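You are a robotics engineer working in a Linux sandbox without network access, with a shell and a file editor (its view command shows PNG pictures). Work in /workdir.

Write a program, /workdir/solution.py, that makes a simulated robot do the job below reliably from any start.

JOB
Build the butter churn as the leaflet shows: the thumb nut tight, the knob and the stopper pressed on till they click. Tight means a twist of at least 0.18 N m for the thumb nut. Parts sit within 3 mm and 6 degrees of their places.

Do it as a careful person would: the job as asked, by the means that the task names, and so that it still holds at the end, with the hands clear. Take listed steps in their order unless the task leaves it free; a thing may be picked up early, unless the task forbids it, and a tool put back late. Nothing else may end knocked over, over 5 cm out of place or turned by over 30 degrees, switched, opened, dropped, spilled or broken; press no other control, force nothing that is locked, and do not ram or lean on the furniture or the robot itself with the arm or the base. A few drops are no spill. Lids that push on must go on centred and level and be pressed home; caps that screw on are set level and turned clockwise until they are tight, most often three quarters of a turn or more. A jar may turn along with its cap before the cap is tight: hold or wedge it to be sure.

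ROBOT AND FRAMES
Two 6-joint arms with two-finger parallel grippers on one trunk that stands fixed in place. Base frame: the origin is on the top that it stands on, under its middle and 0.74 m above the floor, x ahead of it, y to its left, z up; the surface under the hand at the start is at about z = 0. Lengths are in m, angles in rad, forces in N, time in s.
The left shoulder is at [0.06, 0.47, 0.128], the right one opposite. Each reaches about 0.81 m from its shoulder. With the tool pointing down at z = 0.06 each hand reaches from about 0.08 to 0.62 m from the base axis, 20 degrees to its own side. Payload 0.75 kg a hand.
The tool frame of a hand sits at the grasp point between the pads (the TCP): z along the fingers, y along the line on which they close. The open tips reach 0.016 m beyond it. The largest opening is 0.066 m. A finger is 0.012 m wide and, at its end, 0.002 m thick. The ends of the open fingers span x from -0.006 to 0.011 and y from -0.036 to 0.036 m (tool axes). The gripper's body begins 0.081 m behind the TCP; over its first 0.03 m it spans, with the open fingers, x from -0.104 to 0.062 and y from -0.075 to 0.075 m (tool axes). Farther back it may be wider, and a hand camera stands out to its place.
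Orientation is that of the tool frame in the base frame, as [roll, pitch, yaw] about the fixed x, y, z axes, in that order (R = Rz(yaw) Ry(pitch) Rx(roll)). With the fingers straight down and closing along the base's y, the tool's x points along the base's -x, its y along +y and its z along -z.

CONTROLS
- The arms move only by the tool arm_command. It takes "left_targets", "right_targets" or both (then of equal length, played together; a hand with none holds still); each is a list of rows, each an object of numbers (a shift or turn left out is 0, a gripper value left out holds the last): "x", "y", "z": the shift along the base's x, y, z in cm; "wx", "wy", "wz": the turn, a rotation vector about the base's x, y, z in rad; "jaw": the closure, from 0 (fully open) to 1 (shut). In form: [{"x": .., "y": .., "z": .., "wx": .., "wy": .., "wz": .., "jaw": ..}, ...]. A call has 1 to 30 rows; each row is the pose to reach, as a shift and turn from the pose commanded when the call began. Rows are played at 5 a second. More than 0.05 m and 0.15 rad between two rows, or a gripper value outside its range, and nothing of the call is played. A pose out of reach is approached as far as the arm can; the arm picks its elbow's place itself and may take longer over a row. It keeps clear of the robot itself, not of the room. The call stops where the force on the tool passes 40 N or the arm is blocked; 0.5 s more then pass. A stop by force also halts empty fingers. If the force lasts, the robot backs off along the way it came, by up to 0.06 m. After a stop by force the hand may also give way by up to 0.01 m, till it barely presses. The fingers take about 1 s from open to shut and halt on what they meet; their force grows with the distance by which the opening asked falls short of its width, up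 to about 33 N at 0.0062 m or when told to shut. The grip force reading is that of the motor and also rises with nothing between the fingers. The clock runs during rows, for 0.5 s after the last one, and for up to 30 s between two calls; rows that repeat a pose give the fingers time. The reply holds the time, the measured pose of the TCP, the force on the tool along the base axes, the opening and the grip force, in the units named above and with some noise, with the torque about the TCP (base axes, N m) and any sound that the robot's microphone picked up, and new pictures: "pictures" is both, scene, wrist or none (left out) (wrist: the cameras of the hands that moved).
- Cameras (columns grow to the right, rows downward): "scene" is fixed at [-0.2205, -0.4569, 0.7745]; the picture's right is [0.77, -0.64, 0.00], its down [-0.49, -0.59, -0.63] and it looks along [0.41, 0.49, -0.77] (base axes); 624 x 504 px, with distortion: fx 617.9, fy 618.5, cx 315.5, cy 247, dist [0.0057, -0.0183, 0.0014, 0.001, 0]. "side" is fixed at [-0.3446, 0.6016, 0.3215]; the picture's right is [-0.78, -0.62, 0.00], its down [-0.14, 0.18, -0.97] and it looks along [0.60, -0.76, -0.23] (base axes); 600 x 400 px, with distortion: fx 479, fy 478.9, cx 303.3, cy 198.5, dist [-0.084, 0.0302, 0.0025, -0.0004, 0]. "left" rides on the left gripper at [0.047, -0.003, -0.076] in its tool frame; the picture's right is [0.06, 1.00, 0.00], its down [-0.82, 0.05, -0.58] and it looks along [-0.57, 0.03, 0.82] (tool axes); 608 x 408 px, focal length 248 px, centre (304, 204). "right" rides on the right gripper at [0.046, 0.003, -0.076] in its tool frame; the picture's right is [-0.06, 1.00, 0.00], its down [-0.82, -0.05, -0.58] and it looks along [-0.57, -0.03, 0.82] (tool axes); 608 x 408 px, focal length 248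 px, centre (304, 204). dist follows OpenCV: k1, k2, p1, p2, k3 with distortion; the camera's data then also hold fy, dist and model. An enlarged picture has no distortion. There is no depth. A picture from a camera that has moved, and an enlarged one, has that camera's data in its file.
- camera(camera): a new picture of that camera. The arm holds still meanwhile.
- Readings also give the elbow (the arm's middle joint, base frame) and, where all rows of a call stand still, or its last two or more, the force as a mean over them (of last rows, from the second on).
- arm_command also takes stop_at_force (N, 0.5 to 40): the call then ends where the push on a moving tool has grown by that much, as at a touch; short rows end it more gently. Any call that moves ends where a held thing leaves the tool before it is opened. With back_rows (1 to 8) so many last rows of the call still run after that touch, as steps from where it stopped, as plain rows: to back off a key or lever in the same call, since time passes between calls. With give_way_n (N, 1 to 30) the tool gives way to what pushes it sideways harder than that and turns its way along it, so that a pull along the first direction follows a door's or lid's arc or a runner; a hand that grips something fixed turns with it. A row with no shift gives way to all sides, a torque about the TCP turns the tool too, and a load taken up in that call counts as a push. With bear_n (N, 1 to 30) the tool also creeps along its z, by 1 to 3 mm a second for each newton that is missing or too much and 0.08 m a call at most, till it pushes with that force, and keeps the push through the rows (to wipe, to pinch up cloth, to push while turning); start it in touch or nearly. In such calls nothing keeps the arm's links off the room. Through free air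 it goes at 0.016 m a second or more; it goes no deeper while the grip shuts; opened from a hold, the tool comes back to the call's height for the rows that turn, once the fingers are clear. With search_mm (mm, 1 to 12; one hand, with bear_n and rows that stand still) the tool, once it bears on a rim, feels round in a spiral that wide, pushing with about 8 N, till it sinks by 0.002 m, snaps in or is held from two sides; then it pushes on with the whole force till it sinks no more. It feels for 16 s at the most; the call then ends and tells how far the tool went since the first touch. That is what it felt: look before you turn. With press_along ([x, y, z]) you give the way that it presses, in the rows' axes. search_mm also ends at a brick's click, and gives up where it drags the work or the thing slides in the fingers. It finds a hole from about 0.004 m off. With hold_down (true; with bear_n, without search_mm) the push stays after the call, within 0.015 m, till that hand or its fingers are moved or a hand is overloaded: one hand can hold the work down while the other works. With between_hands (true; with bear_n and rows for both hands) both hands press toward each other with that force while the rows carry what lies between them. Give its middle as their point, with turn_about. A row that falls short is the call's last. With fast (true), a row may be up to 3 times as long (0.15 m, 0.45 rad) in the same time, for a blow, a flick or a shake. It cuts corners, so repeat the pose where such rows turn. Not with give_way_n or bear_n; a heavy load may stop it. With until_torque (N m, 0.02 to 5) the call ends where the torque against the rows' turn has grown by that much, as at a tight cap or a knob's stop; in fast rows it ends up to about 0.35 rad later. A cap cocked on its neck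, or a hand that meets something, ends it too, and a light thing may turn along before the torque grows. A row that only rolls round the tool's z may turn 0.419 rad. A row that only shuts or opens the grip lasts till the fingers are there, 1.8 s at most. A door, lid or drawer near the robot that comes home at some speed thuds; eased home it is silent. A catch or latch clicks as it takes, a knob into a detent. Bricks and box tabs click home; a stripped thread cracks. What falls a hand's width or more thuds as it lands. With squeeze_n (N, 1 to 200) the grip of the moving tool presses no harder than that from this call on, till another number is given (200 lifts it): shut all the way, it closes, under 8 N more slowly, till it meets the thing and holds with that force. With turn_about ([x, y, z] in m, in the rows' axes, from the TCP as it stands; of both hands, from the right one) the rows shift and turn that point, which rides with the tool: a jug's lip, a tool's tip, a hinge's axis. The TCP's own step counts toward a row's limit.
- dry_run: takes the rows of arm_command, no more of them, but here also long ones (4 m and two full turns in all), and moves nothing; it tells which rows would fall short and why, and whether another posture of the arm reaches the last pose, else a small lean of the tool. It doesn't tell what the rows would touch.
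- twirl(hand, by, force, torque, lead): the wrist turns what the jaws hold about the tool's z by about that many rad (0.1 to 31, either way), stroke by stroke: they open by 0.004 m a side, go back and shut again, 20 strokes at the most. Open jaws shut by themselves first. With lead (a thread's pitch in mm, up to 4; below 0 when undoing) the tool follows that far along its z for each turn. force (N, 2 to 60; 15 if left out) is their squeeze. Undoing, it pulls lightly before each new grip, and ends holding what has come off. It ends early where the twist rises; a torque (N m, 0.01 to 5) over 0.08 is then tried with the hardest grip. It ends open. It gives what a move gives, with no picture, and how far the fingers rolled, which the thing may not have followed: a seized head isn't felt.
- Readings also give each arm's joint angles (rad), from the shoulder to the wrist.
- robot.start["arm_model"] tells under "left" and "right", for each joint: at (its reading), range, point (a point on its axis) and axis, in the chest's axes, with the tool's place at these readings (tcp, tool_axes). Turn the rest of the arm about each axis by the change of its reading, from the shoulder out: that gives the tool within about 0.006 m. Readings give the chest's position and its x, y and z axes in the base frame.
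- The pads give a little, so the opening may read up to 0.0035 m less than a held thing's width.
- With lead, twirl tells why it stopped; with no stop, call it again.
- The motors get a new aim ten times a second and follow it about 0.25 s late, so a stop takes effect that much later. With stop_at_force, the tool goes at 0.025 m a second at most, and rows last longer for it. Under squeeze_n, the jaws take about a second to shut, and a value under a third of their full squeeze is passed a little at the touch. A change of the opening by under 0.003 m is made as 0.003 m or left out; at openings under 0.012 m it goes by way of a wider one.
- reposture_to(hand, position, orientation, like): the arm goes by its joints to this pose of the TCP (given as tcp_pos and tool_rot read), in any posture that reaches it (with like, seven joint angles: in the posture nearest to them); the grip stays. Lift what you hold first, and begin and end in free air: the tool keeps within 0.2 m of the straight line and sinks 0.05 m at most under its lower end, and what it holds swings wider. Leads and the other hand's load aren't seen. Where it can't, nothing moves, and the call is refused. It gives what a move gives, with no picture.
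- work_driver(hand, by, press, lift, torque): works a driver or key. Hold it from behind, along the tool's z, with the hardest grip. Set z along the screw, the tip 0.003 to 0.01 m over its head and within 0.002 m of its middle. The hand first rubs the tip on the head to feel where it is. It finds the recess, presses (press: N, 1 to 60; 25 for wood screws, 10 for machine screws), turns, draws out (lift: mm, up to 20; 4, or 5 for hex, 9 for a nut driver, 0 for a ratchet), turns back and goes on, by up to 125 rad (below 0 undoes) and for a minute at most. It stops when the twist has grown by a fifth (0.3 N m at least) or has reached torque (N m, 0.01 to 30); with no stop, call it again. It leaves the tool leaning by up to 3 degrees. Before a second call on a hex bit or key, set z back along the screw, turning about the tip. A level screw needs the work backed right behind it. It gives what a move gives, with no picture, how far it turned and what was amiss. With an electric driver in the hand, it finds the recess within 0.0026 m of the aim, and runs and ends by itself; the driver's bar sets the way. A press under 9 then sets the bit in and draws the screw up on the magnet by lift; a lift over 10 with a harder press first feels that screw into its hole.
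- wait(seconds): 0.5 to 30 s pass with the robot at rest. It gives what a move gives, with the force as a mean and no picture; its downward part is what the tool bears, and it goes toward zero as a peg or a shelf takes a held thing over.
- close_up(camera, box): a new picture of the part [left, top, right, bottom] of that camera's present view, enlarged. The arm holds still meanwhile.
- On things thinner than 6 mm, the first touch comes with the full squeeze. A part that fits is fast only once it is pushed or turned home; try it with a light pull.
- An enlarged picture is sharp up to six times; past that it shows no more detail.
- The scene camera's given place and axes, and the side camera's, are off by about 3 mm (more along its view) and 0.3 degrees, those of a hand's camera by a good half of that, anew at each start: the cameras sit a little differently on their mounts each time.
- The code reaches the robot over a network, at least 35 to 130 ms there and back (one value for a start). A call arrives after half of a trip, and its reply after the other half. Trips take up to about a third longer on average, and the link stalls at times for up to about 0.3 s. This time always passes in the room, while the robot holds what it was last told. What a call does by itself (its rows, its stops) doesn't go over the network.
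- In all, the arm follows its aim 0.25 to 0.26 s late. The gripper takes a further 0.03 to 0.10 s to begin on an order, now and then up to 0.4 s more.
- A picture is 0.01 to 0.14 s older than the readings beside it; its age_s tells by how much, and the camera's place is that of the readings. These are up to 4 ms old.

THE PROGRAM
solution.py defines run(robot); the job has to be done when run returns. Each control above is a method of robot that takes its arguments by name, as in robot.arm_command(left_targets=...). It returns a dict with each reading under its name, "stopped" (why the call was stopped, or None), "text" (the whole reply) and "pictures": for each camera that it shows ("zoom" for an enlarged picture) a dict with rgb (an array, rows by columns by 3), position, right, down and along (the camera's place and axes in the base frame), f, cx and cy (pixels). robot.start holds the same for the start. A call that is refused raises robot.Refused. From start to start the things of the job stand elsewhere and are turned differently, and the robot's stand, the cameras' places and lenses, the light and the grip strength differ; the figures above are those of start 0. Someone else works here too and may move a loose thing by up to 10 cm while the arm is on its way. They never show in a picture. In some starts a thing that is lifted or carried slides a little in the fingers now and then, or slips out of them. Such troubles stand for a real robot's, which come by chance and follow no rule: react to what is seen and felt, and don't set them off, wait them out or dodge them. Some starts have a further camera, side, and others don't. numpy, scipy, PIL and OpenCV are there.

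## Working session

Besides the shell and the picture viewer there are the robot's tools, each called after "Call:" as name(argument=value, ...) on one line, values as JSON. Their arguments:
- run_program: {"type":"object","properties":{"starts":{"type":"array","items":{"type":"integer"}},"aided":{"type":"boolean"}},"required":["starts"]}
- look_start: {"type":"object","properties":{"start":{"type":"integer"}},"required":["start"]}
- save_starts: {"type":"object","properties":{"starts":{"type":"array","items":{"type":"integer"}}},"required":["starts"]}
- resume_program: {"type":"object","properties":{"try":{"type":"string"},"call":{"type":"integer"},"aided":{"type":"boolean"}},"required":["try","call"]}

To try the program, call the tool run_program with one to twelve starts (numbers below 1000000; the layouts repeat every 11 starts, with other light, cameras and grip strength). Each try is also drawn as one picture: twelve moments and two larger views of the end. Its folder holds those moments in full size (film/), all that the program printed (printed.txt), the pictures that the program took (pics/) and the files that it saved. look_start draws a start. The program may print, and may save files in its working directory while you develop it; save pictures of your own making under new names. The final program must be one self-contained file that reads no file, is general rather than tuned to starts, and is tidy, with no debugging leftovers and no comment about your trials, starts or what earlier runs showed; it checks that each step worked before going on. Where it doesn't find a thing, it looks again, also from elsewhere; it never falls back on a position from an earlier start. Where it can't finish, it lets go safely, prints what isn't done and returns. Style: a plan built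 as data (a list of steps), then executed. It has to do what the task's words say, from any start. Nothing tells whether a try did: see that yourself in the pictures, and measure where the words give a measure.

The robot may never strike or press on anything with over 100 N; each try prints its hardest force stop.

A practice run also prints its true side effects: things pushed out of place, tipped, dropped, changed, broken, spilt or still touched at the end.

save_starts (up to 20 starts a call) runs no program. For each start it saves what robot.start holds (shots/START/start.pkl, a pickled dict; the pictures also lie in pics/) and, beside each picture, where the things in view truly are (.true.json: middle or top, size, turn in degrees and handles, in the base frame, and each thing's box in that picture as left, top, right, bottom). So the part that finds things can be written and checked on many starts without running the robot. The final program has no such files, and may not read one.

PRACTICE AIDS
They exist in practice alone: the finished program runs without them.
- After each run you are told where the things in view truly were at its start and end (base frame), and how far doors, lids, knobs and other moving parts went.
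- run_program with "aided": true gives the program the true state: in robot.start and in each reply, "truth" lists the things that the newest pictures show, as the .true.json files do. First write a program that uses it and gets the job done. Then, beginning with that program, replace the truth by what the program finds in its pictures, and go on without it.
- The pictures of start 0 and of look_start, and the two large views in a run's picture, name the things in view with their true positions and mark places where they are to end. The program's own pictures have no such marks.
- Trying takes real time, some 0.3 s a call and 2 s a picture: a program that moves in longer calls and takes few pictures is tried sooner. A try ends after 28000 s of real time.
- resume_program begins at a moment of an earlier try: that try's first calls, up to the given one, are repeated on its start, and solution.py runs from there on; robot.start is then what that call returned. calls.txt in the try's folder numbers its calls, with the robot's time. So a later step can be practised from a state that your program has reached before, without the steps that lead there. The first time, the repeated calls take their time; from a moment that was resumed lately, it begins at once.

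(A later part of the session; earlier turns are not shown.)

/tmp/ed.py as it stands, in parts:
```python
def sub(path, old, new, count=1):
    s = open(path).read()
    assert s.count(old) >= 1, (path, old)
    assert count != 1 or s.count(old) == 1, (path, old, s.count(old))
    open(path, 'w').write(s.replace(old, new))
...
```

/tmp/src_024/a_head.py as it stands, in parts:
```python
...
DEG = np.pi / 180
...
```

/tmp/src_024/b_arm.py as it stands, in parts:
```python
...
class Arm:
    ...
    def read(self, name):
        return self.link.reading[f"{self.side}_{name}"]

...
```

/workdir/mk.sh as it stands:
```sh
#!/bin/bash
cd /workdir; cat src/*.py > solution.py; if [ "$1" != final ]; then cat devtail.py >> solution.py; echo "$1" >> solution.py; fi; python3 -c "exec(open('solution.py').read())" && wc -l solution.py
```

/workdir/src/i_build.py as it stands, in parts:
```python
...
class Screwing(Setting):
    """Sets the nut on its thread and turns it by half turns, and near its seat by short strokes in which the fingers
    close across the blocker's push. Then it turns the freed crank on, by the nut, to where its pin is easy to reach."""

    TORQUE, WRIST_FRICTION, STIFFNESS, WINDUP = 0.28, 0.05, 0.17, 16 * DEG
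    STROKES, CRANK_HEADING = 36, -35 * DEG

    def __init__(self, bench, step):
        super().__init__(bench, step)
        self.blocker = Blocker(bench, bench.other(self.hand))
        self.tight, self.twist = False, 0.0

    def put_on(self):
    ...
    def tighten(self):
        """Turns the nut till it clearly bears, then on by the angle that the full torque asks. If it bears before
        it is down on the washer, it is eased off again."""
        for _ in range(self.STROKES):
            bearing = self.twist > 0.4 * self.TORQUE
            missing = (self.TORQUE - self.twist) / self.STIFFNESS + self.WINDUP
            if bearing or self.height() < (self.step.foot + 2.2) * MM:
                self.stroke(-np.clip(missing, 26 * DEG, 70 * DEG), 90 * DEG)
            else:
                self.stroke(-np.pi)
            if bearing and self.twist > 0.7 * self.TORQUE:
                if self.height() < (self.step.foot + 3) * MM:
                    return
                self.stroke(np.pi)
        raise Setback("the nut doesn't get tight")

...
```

```bash
cd /workdir && python3 - <<'E'
exec(open('/tmp/ed.py').read())
sub(B,'0.28, 0.05, 0.17, 16 * DEG','0.28, 0.05, 0.26, 30 * DEG')
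sub(B,'np.clip(missing, 26 * DEG, 70 * DEG)','np.clip(missing, self.WINDUP, 70 * DEG)')
sub(B,'self.twist > 0.7 * self.TORQUE','self.twist > 0.75 * self.TORQUE')
E
cat src/a_head.py src/b_arm.py
```

```text
import itertools
from contextlib import suppress
from dataclasses import dataclass, replace

import numpy as np
import cv2
from scipy.spatial.transform import Rotation

MM = 1e-3
DEG = np.pi / 180
UP = np.array([0.0, 0.0, 1.0])


# ---------------------------------------------------------------- rigid motions

def turn(vector):
    return Rotation.from_rotvec(vector).as_matrix()


def turn_vector(matrix):
    return Rotation.from_matrix(matrix).as_rotvec()


def pose(position=(0, 0, 0), rotation=None):
    matrix = np.eye(4)
    matrix[:3, 3] = position
    if rotation is not None:
        matrix[:3, :3] = rotation
    return matrix


def inverse(matrix):
    return pose(-matrix[:3, :3].T @ matrix[:3, 3], matrix[:3, :3].T)


def apply(matrix, points):
    return np.asarray(points, float) @ matrix[:3, :3].T + matrix[:3, 3]


def shifted(matrix, shift):
    return pose(shift) @ matrix


def spun(matrix, angle):
    return matrix @ pose(rotation=turn(UP * angle))


def unit(vector):
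    return vector / (np.linalg.norm(vector, axis=-1, keepdims=True) + 1e-12)


def wrap(angle, period=2 * np.pi):
    return (angle + period / 2) % period - period / 2


def swing(source, goal):
    """The shortest rotation that takes one direction to another."""
    axis = np.cross(source, goal)
    return turn(unit(axis) * np.arctan2(np.linalg.norm(axis), source @ goal))


def heading(matrix):
    return np.arctan2(matrix[1, 0], matrix[0, 0])


def upright(matrix, pivot):
    """The same pose, tipped about one of its points till its z axis is vertical."""
    return pose(apply(matrix, pivot), swing(matrix[:3, 2], UP) @ matrix[:3, :3]) @ pose(-pivot)


def tipped(matrix, pivot, point, shift):
    """The same pose, tipped about one of its points so that another goes by a shift."""
    lever = matrix[:3, :3] @ (point - pivot)
    return pose(apply(matrix, pivot), swing(lever, lever + shift) @ matrix[:3, :3]) @ pose(-pivot)


def hand_rotation(yaw, lean=0.0, sway=0.0):
    """Fingers down, turned about the vertical, leant about the line on which they close and swayed along it."""
    return turn(UP * yaw) @ turn([-sway, 0, 0]) @ turn([0, lean, 0]) @ np.diag([-1.0, 1.0, -1.0])


def yaw_of(tool):
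    return np.arctan2(-tool[0, 1], tool[1, 1])


# ---------------------------------------------------------------- arms

JOINTS = [0, 1, 3, 4, 5, 6]
HALF_DEADBAND = np.array([3.5, 17.0, 5.0, 4.0, 5.5, 6.0]) * 1e-3
WAIST_LIMIT = 1.315
WIDEST = 66 * MM


class Setback(Exception):
    """A step didn't go as it should; it may be tried again."""


class Link:
    """The robot with its newest readings and the sounds heard so far."""

    def __init__(self, robot):
        self.robot, self.reading, self.sounds = robot, robot.start, []

    def call(self, name, **arguments):
        try:
            reply = getattr(self.robot, name)(**arguments)
        except self.robot.Refused as refusal:
            raise Setback(f"{name} was refused: {refusal}") from None
        if "left_tcp_pos" in reply:
            self.reading = reply
        if "heard" in reply:
            self.sounds.append(str(reply["heard"]))
        return reply


class Chain:
    """Kinematics of one arm."""

    def __init__(self, start, side):
        model = start["arm_model"][side]
        chest = pose(start["chest position"], Rotation.from_matrix(np.array(start["chest axes"]).T).as_matrix())
        self.zero = np.array(model["at"])[JOINTS]
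        self.limits = np.array(model["range"])[JOINTS]
        self.limits[0, 1] = WAIST_LIMIT
        self.points = apply(chest, np.array(model["point"])[JOINTS])
        self.axes = unit(np.array(model["axis"])[JOINTS] @ chest[:3, :3].T)
        self.tool = chest @ pose(model["tcp"], Rotation.from_matrix(np.array(model["tool_axes"]).T).as_matrix())

    def forward(self, joints, jacobian=False):
        turns = turn(self.axes * (joints - self.zero)[:, None])
        carried, axes, points = np.eye(4), np.zeros((6, 3)), np.zeros((6, 3))
        for j, (point, rotation) in enumerate(zip(self.points, turns)):
            axes[j], points[j] = carried[:3, :3] @ self.axes[j], apply(carried, point)
            carried = carried @ pose(point - rotation @ point, rotation)
        tool = carried @ self.tool
        return (tool, np.vstack([np.cross(axes, tool[:3, 3] - points).T, axes.T])) if jacobian else tool

    def joint_point(self, joints, index):
        point = self.points[index]
        for j in reversed(range(index)):
            point = self.points[j] + turn(self.axes[j] * (joints[j] - self.zero[j])) @ (point - self.points[j])
        return point

    def solve(self, goal, joints):
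        """Joint angles near the given ones that reach the goal, or None."""
        joints = np.array(joints, float)
        for _ in range(40):
            tool, jacobian = self.forward(joints, True)
            error = np.r_[goal[:3, 3] - tool[:3, 3], turn_vector(goal[:3, :3] @ tool[:3, :3].T)]
            if np.abs(error).max() < 1e-5:
                return joints
            step = np.linalg.solve(jacobian.T @ jacobian + 1e-7 * np.eye(6), jacobian.T @ error)
            joints += step * min(1.0, 0.4 / np.abs(step).max())
        return None

    def upright_posture(self, goal):
        """Joint angles with the elbow up and the wrist bent down that come near the goal."""
        joints = np.array([1.0, 0.1, 2.0, 0.0, 1.0, 0.0])
        joints[5] = heading(inverse(self.forward(joints)) @ goal) * np.sign(self.axes[5] @ self.tool[:3, 2])
        return joints


class Arm:
    """Moves one arm. Its true joint angles are the read ones plus offsets. Each joint's command leads its goal
    by that joint's friction band, whose middle and width are learnt on the way."""

    def __init__(self, link, side):
        self.link, self.side = link, side
        self.chain = Chain(link.robot.start, side)
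        self.offsets = np.zeros(6)
        self.band = np.stack([np.zeros(6), HALF_DEADBAND], 1)
        self.band_doubt = np.array([np.diag([0.01, 0.25 * half]) ** 2 for half in HALF_DEADBAND])
        self.joints = self.command = self.read_joints()

    def read(self, name):
        return self.link.reading[f"{self.side}_{name}"]

    def read_joints(self):
        """The joint angles, made finer by the tool's read pose."""
        joints = np.array(self.read("joint angles"))[JOINTS]
        finer = self.chain.solve(pose(self.read("tcp_pos"), Rotation.from_euler("xyz", self.read("tool_rot")).as_matrix()), joints)
        return joints if finer is None or np.abs(finer - joints).max() > 0.004 else finer

    def call(self, name, **arguments):
        reply = self.link.call(name, **arguments)
        self.joints = self.read_joints()
        return reply

    @property
    def pose(self):
        return self.chain.forward(self.joints + self.offsets)

    @property
    def opening(self):
        return self.read("grip_width")

    def solve(self, goal, near=None, margin=0.0):
        """Read joint angles that truly bring the tool to the goal, or None."""
        joints = self.chain.solve(goal, self.chain.upright_posture(goal) if near is None else near + self.offsets)
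        if joints is None:
            return None
        joints = joints - self.offsets
        if near is None:
            joints = wrap(joints)
        low, high = self.chain.limits.T
        return joints if ((joints > low + margin) & (joints < high - margin)).all() else None

    @staticmethod
    def strain(joints):
        """A cost that grows as the waist or the wrist nears its limit or the elbow straightens."""
        return 30 * max(joints[0] - WAIST_LIMIT + 0.07, 0) + 5 * max(0.65 - joints[2], 0) + 10 * max(abs(joints[5]) - 2.7, 0)

    def rows(self, commands, jaw=None):
        origin = self.chain.forward(self.command)
        rows = []
        for command in commands:
            goal = self.chain.forward(command)
            values = np.r_[100 * (goal[:3, 3] - origin[:3, 3]), turn_vector(goal[:3, :3] @ origin[:3, :3].T)]
            rows.append(dict(zip(("x", "y", "z", "wx", "wy", "wz"), values.tolist())))
            if jaw is not None:
                rows[-1]["jaw"] = float(jaw)
        return rows

    def send(self, commands, opening=None, **options):
        """Plays joint commands; tells whether they were played to their end."""
        jaw = None if opening is None else np.clip(1 - opening / WIDEST, 0, 1)
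        reply = self.call("arm_command", **{f"{self.side}_targets": self.rows(commands, jaw)}, **options)
        if reply["stopped"] or "out of reach" in reply["text"] or "bear_n" in options:
            self.forget_command()
        else:
            self.command = np.array(commands[-1])
        return not reply["stopped"] and "out of reach" not in reply["text"]

    def forget_command(self):
        self.command = self.joints
        self.band[:, 0] = 0
        self.band_doubt[:, 0, 0] += 0.015 ** 2

    def follow(self, path, opening=None, learn=True, **options):
        """Goes through a list of read joint angles."""
        steps = np.diff(np.vstack([self.joints, path]), axis=0)
        travel = np.abs(steps).sum(0)
        signs = np.sign(steps) * (travel > 1.0e-3)
        commands = np.array(path) + self.band[:, 0] + self.band[:, 1] * signs
        for first in range(0, len(commands), 30):
            if not self.send(commands[first:first + 30], opening, **options):
                return False
        if learn:
            self.learn_band(signs[-1], travel)
        return True

    def learn_band(self, signs, travel):
        lead = self.command - self.joints
        for j in np.flatnonzero(signs):
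            doubt = self.band_doubt[j]
            doubt += np.diag([0.001 + 0.04 * min(travel.max(), 0.8), 0.0003 + 0.002 * min(travel[j], 0.4)]) ** 2
            row = np.array([1.0, signs[j]])
            gain = doubt @ row / (row @ doubt @ row + 0.0018 ** 2)
            self.band[j] += gain * (lead[j] - row @ self.band[j])
            doubt -= np.outer(gain, row @ doubt)
        self.band[:, 1] = np.clip(self.band[:, 1], 0.3 * HALF_DEADBAND, 2.0 * HALF_DEADBAND)

    @staticmethod
    def shares(length, ease=True):
        """How far along each row lies, on a way that is so many full rows long."""
        count = int(np.ceil(max(length, 1e-3)))
        shares = np.arange(1, count + 1) / count
        return np.r_[0.3 / count, shares[:-1], 1 - 0.3 / count, 1] if ease else shares

    def line(self, goal, stride, joints=None):
        """Joint angles along the straight line to a pose."""
        joints = self.joints if joints is None else joints
        origin = self.chain.forward(joints + self.offsets)
        shift = goal[:3, 3] - origin[:3, 3]
        spin = turn_vector(goal[:3, :3] @ origin[:3, :3].T)
        length = max(np.linalg.norm(shift) / stride, np.linalg.norm(spin) / 0.06)
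        path = []
        for share in self.shares(length, np.linalg.norm(shift) > 12 * MM):
            joints = self.solve(pose(origin[:3, 3] + share * shift, turn(share * spin) @ origin[:3, :3]), joints, -0.005)
            if joints is None:
                raise Setback(f"the {self.side} arm can't reach {np.round(goal[:3, 3], 3)}")
            path.append(joints)
        return path

    def arc(self, start, end):
        """Joint angles along the way on which all joints turn evenly."""
        jacobians = [self.chain.forward(start + share * (end - start), True)[1] for share in (0, 0.5, 1)]
        speeds = np.abs(np.linalg.norm((np.array(jacobians) @ (end - start)).reshape(3, 2, 3), axis=2)).max(0)
        return [start + share * (end - start) for share in self.shares(max(speeds[0] / 0.03, speeds[1] / 0.11))]

    def permits(self, path):
        """Whether the robot itself finds the whole path within reach."""
        rows = self.rows(path[(len(path) - 1) % 3::3][-30:])
        return "every row is in reach" in self.link.call("dry_run", **{f"{self.side}_targets": rows})["text"]

    def move(self, goal, stride=20 * MM, **options):
        if not self.follow(self.line(goal, stride), **options):
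            raise self.fell_short()

    def fell_short(self):
        return Setback(f"the {self.side} arm fell short: {self.link.reading['stopped'] or 'out of reach'}")

    def slopes(self, point):
        """How a point of the tool moves, and how the tool turns, with each joint."""
        tool, jacobian = self.chain.forward(self.joints + self.offsets, True)
        return np.vstack([jacobian[:3] + np.cross(jacobian[3:].T, tool[:3, :3] @ point).T, jacobian[3:]])

    def miss(self, point, goal):
        """The shift in x and y and the turn about z that would be left, were the shoulder alone to bring
        a point of the tool to the height that it has in the goal."""
        error = np.r_[apply(goal, point) - apply(self.pose, point), turn_vector(goal[:3, :3] @ self.pose[:3, :3].T)]
        drop = self.slopes(point)[:, 1]
        return (error - drop * error[2] / drop[2])[[0, 1, 5]]

    def shake(self, command, size, stride, fading, count):
        """Lets the wrist swing ever less about a command, going round by stride in each row."""
        phases = stride * np.arange(count) + 45 * DEG
        swings = size * fading ** np.arange(count)[:, None] * np.c_[np.zeros((count, 3)), np.cos(phases), np.sin(phases), 0 * phases]
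        return self.send(list(command + swings) + [command])

    def trim(self, point, goal, tolerance):
        """Takes out the miss with the wrist alone, shaking it so that it doesn't stick."""
        for _ in range(3):
            miss = self.miss(point, goal)
            miss[2] *= abs(miss[2]) > 2 * DEG
            if np.linalg.norm(miss[:2]) < tolerance and not miss[2]:
                return
            step = np.linalg.solve(self.slopes(point)[[0, 1, 5], 3:], miss)
            step *= min(1, 0.05 / np.abs(step[:2]).max())
            if self.shake(self.joints + self.band[:, 0] + np.r_[0, 0, 0, step], 0.023, np.pi, 0.8, 9):
                self.band[:, 0] = self.command - self.joints

    def dip(self, depth, roll=0.0, **options):
        """Goes down with the shoulder alone, so that the arm stays as it was trimmed, and rolls the wrist about the
        vertical meanwhile; tells whether it got that far."""
        slopes = self.slopes(np.zeros(3))
        step = np.array([0, -depth / slopes[2, 1], 0, 0, 0, roll * np.sign(slopes[5, 5])])
        shares = self.shares(max(abs(depth) / (3 * MM), abs(roll) / 0.12), bool(roll))
        return self.follow([self.joints + share * step for share in shares], **options)

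    def grip(self, opening, squeeze=None):
        self.send([self.command] * 2, opening, **({} if squeeze is None else {"squeeze_n": squeeze}))
```

```bash
cd /workdir && ./mk.sh "" && timeout 500 python3 mock.py 0 4 2>&1 | tail -6; cat slips.py; python3 slips.py 22 23 24 | cut -c1-200 | tail -40
```

```text
2028 solution.py
0 12: drag yaw 90 shaft 29/0/0>-0|lower d 28/18/0>60|spacer -60/18/0>1|upper d 28/18/0>60|lid -32/20/0>75 h15|bush -0/18/0>1|SETBACK the churn isn't where it is looked for|SETBACK the churn isn't where it is looked for|SETBACK the stopper isn't found|SETBACK the stopper isn't found|SETBACK the stopper isn't found|SETBACK the stopper isn't found|Not done: stopper, crank, washer, nut, knob (the stopper isn't found).
clock 344 pics 509 cpu 14
4 12: shaft 28/0/0>0|lower d 31/18/0>60|spacer -60/18/0>2|upper d -29/12/0>60|lid -39/20/0>80 h30|bush -0/18/0>2|SETBACK the churn isn't where it is looked for|SETBACK the churn isn't where it is looked for|SETBACK the stopper isn't found|SETBACK the stopper isn't found|SETBACK the stopper isn't found|SETBACK the stopper isn't found|Not done: stopper, crank, washer, nut, knob (the stopper isn't found).
clock 330 pics 506 cpu 15
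exec(open('dev.py').read())
for run in map(int,sys.argv[1:]):
  for d in sorted(glob.glob(f'runs/{run:03d}_start*')):
    st=int(d.split('start')[1])
    try: L=log(run,st)['log']
    except Exception: continue
    for i,e in enumerate(L):
        r=e['r']; kw=e['kw']
        if 'left the tool' in (r.get('stopped') or '') or 'thud' in str(r.get('heard','')):
            side='left' if 'left_targets' in kw else 'right'
            prev=[f for f in L[:i] if side+'_tcp_pos' in f['r']]
            g=[j for j,f in enumerate(L[:i]) if 'squeeze_n' in f['kw']][-1]
            key=e['step'].split()[-1]
            T0=[(t['centre'],t['tilt']) for f in L[max(0,g-6):g] for t in f['r'].get('truth',[]) if key in t['name'] and 'tray' not in t['name']][-1:]
            T1=[(t['centre'],t['tilt']) for f in L[i:i+8] for t in f['r'].get('truth',[]) if key in t['name'] and 'tray' not in t['name']][-1:]
            print(run,st,e['step'],'#',e['n'],'calls after grip',i-g,(r.get('stopped') or '')[:20],'of',len(kw.get(side+'_targets',[])),r.get('heard'),'grip z',L[g]['r'][side+'_tcp_pos'][2],'from',prev[-1]['r'][side+'_tcp_pos'],'to',r[side+'_tcp_pos'],T0,T1)
22 407 nut # 617 calls after grip 1 stopped in row 28 (r of 29 None grip z 0.1762 from [0.1991, -0.0244, 0.1762] to [0.1972, -0.0263, 0.1714] [([0.201, -0.029, 0.167], 1)] [([0.194, -0.003, 0.167], 2)
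23 503 nut # 619 calls after grip 1 stopped in row 10 (r of 13 None grip z 0.1827 from [0.2075, -0.0418, 0.1827] to [0.2053, -0.0428, 0.1802] [([0.199, -0.038, 0.167], 1)] [([0.198, -0.021, 0.167], 1)
23 503 nut # 669 calls after grip 1 stopped in row 13 (r of 13 None grip z 0.1812 from [0.2043, -0.0221, 0.1812] to [0.2004, -0.021, 0.1799] [([0.195, -0.02, 0.167], 2)] [([0.199, 0.0, 0.167], 1)]
```

```bash
cd /workdir && grep -n "Bench\.\|^def \|^for " mock.py | head -20; python3 slips.py 16 19 20 21 | cut -c1-330 | tail
```

```text
2:for f in sorted(glob.glob('src/*.py')): exec(compile(open(f).read(),f,'exec'))
5:def true_pose(t):
55:def locate(view,shape,guess,span,*a,**k):
62:def perf(s):
69:def stk(s,a,m=0.0):
77:def tk(s): _t(s); s.g0=yaw_of(s.hand.pose)
80:def print(*a,**k):
82:for st in map(int,sys.argv[1:]):
19 100 nut # 835 calls after grip 1 stopped in row 21 (r of 29 None grip z 0.183 from [0.2052, -0.0412, 0.183] to [0.1993, -0.0366, 0.1761] [([0.199, -0.037, 0.167], 1)] [([0.216, -0.023, 0.167], 1)]
19 101 nut # 595 calls after grip 1 stopped in row 16 (r of 29 None grip z 0.1839 from [0.1965, -0.0441, 0.1839] to [0.1858, -0.0405, 0.1817] [([0.199, -0.041, 0.167], 1)] [([0.206, -0.027, 0.167], 2)]
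19 102 nut # 663 calls after grip 1 stopped in row 13 (r of 29 None grip z 0.1838 from [0.2054, -0.0388, 0.1838] to [0.1997, -0.0362, 0.1814] [([0.206, -0.042, 0.167], 1)] [([0.215, -0.027, 0.167], 2)]
19 104 nut # 634 calls after grip 1 stopped in row 12 (r of 29 None grip z 0.1809 from [0.2048, -0.0552, 0.1809] to [0.2024, -0.0542, 0.1794] [([0.2, -0.044, 0.167], 1)] [([0.211, -0.031, 0.167], 2)]
19 111 nut # 655 calls after grip 1 stopped in row 18 (r of 29 None grip z 0.1831 from [0.2062, -0.0372, 0.1831] to [0.2001, -0.0331, 0.1811] [([0.201, -0.033, 0.167], 1)] [([0.216, -0.018, 0.167], 2)]
20 201 washer # 534 calls after grip 20 stopped in row 4 (ri of 19 None grip z 0.0237 from [0.21, -0.0401, 0.1815] to [0.2121, -0.0405, 0.1715] [([0.132, -0.323, 0.016], 0)] [([0.201, -0.042, 0.168], 89)]
20 202 knob # 649 calls after grip 42  of 2 thud grip z 0.0377 from [0.1869, 0.0164, 0.2026] to [0.19, 0.0156, 0.1936] [([0.144, -0.201, 0.021], 0)] [([0.168, 0.072, 0.016], 119)]
20 209 crank # 408 calls after grip 6 stopped in row 6 (ri of 15 None grip z 0.0216 from [0.0817, -0.2347, 0.0643] to [0.1176, -0.1653, 0.1099] [([0.08, -0.255, 0.016], 0)] [([0.086, -0.207, 0.016], 0)]
21 302 nut # 594 calls after grip 1 stopped in row 13 (r of 29 None grip z 0.1805 from [0.1989, -0.0533, 0.1805] to [0.1915, -0.0506, 0.1804] [([0.192, -0.043, 0.167], 1)] [([0.202, -0.032, 0.167], 1)]
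21 308 crank # 395 calls after grip 1 stopped in row 7 (ri of 7 None grip z 0.0236 from [0.0845, -0.2352, 0.0236] to [0.0826, -0.2332, 0.0659] [([0.08, -0.255, 0.016], 0)] [([0.074, -0.243, 0.016], 0)]
```

```bash
cd /workdir && grep -q find_hole mock.py || sed -i 's/^def perf(s):/Bench.find_hole=lambda s,h,t: True\ndef perf(s):/' mock.py; timeout 500 python3 mock.py 0 4 2>&1 | cut -c1-400 | tail -4; ./mk.sh "" ; rm -rf /tmp/src_025; cp -r src /tmp/src_025
```

```text
0 12: drag yaw 90 shaft 29/0/0>-0|lower d 28/18/0>60|spacer -60/18/0>1|upper d 28/18/0>60|lid -32/20/0>75 h15|bush -0/18/0>1|stopper 20/18/0>37|crank -71/18/5>-40 h-60|washer -0/18/0>1|nut -40/0/0>0|knob -0/18/0>1|clock 370 pics 133 cpu 9
4 12: shaft 28/0/0>0|lower d 31/18/0>60|spacer -60/18/0>2|upper d -29/12/0>60|lid -39/20/0>80 h30|bush -0/18/0>2|stopper 0/18/0>29|crank -72/18/9>-40 h-60|washer -0/18/0>2|nut -40/0/0>0|knob -20/18/0>-3|clock 348 pics 130 cpu 8
2028 solution.py
```

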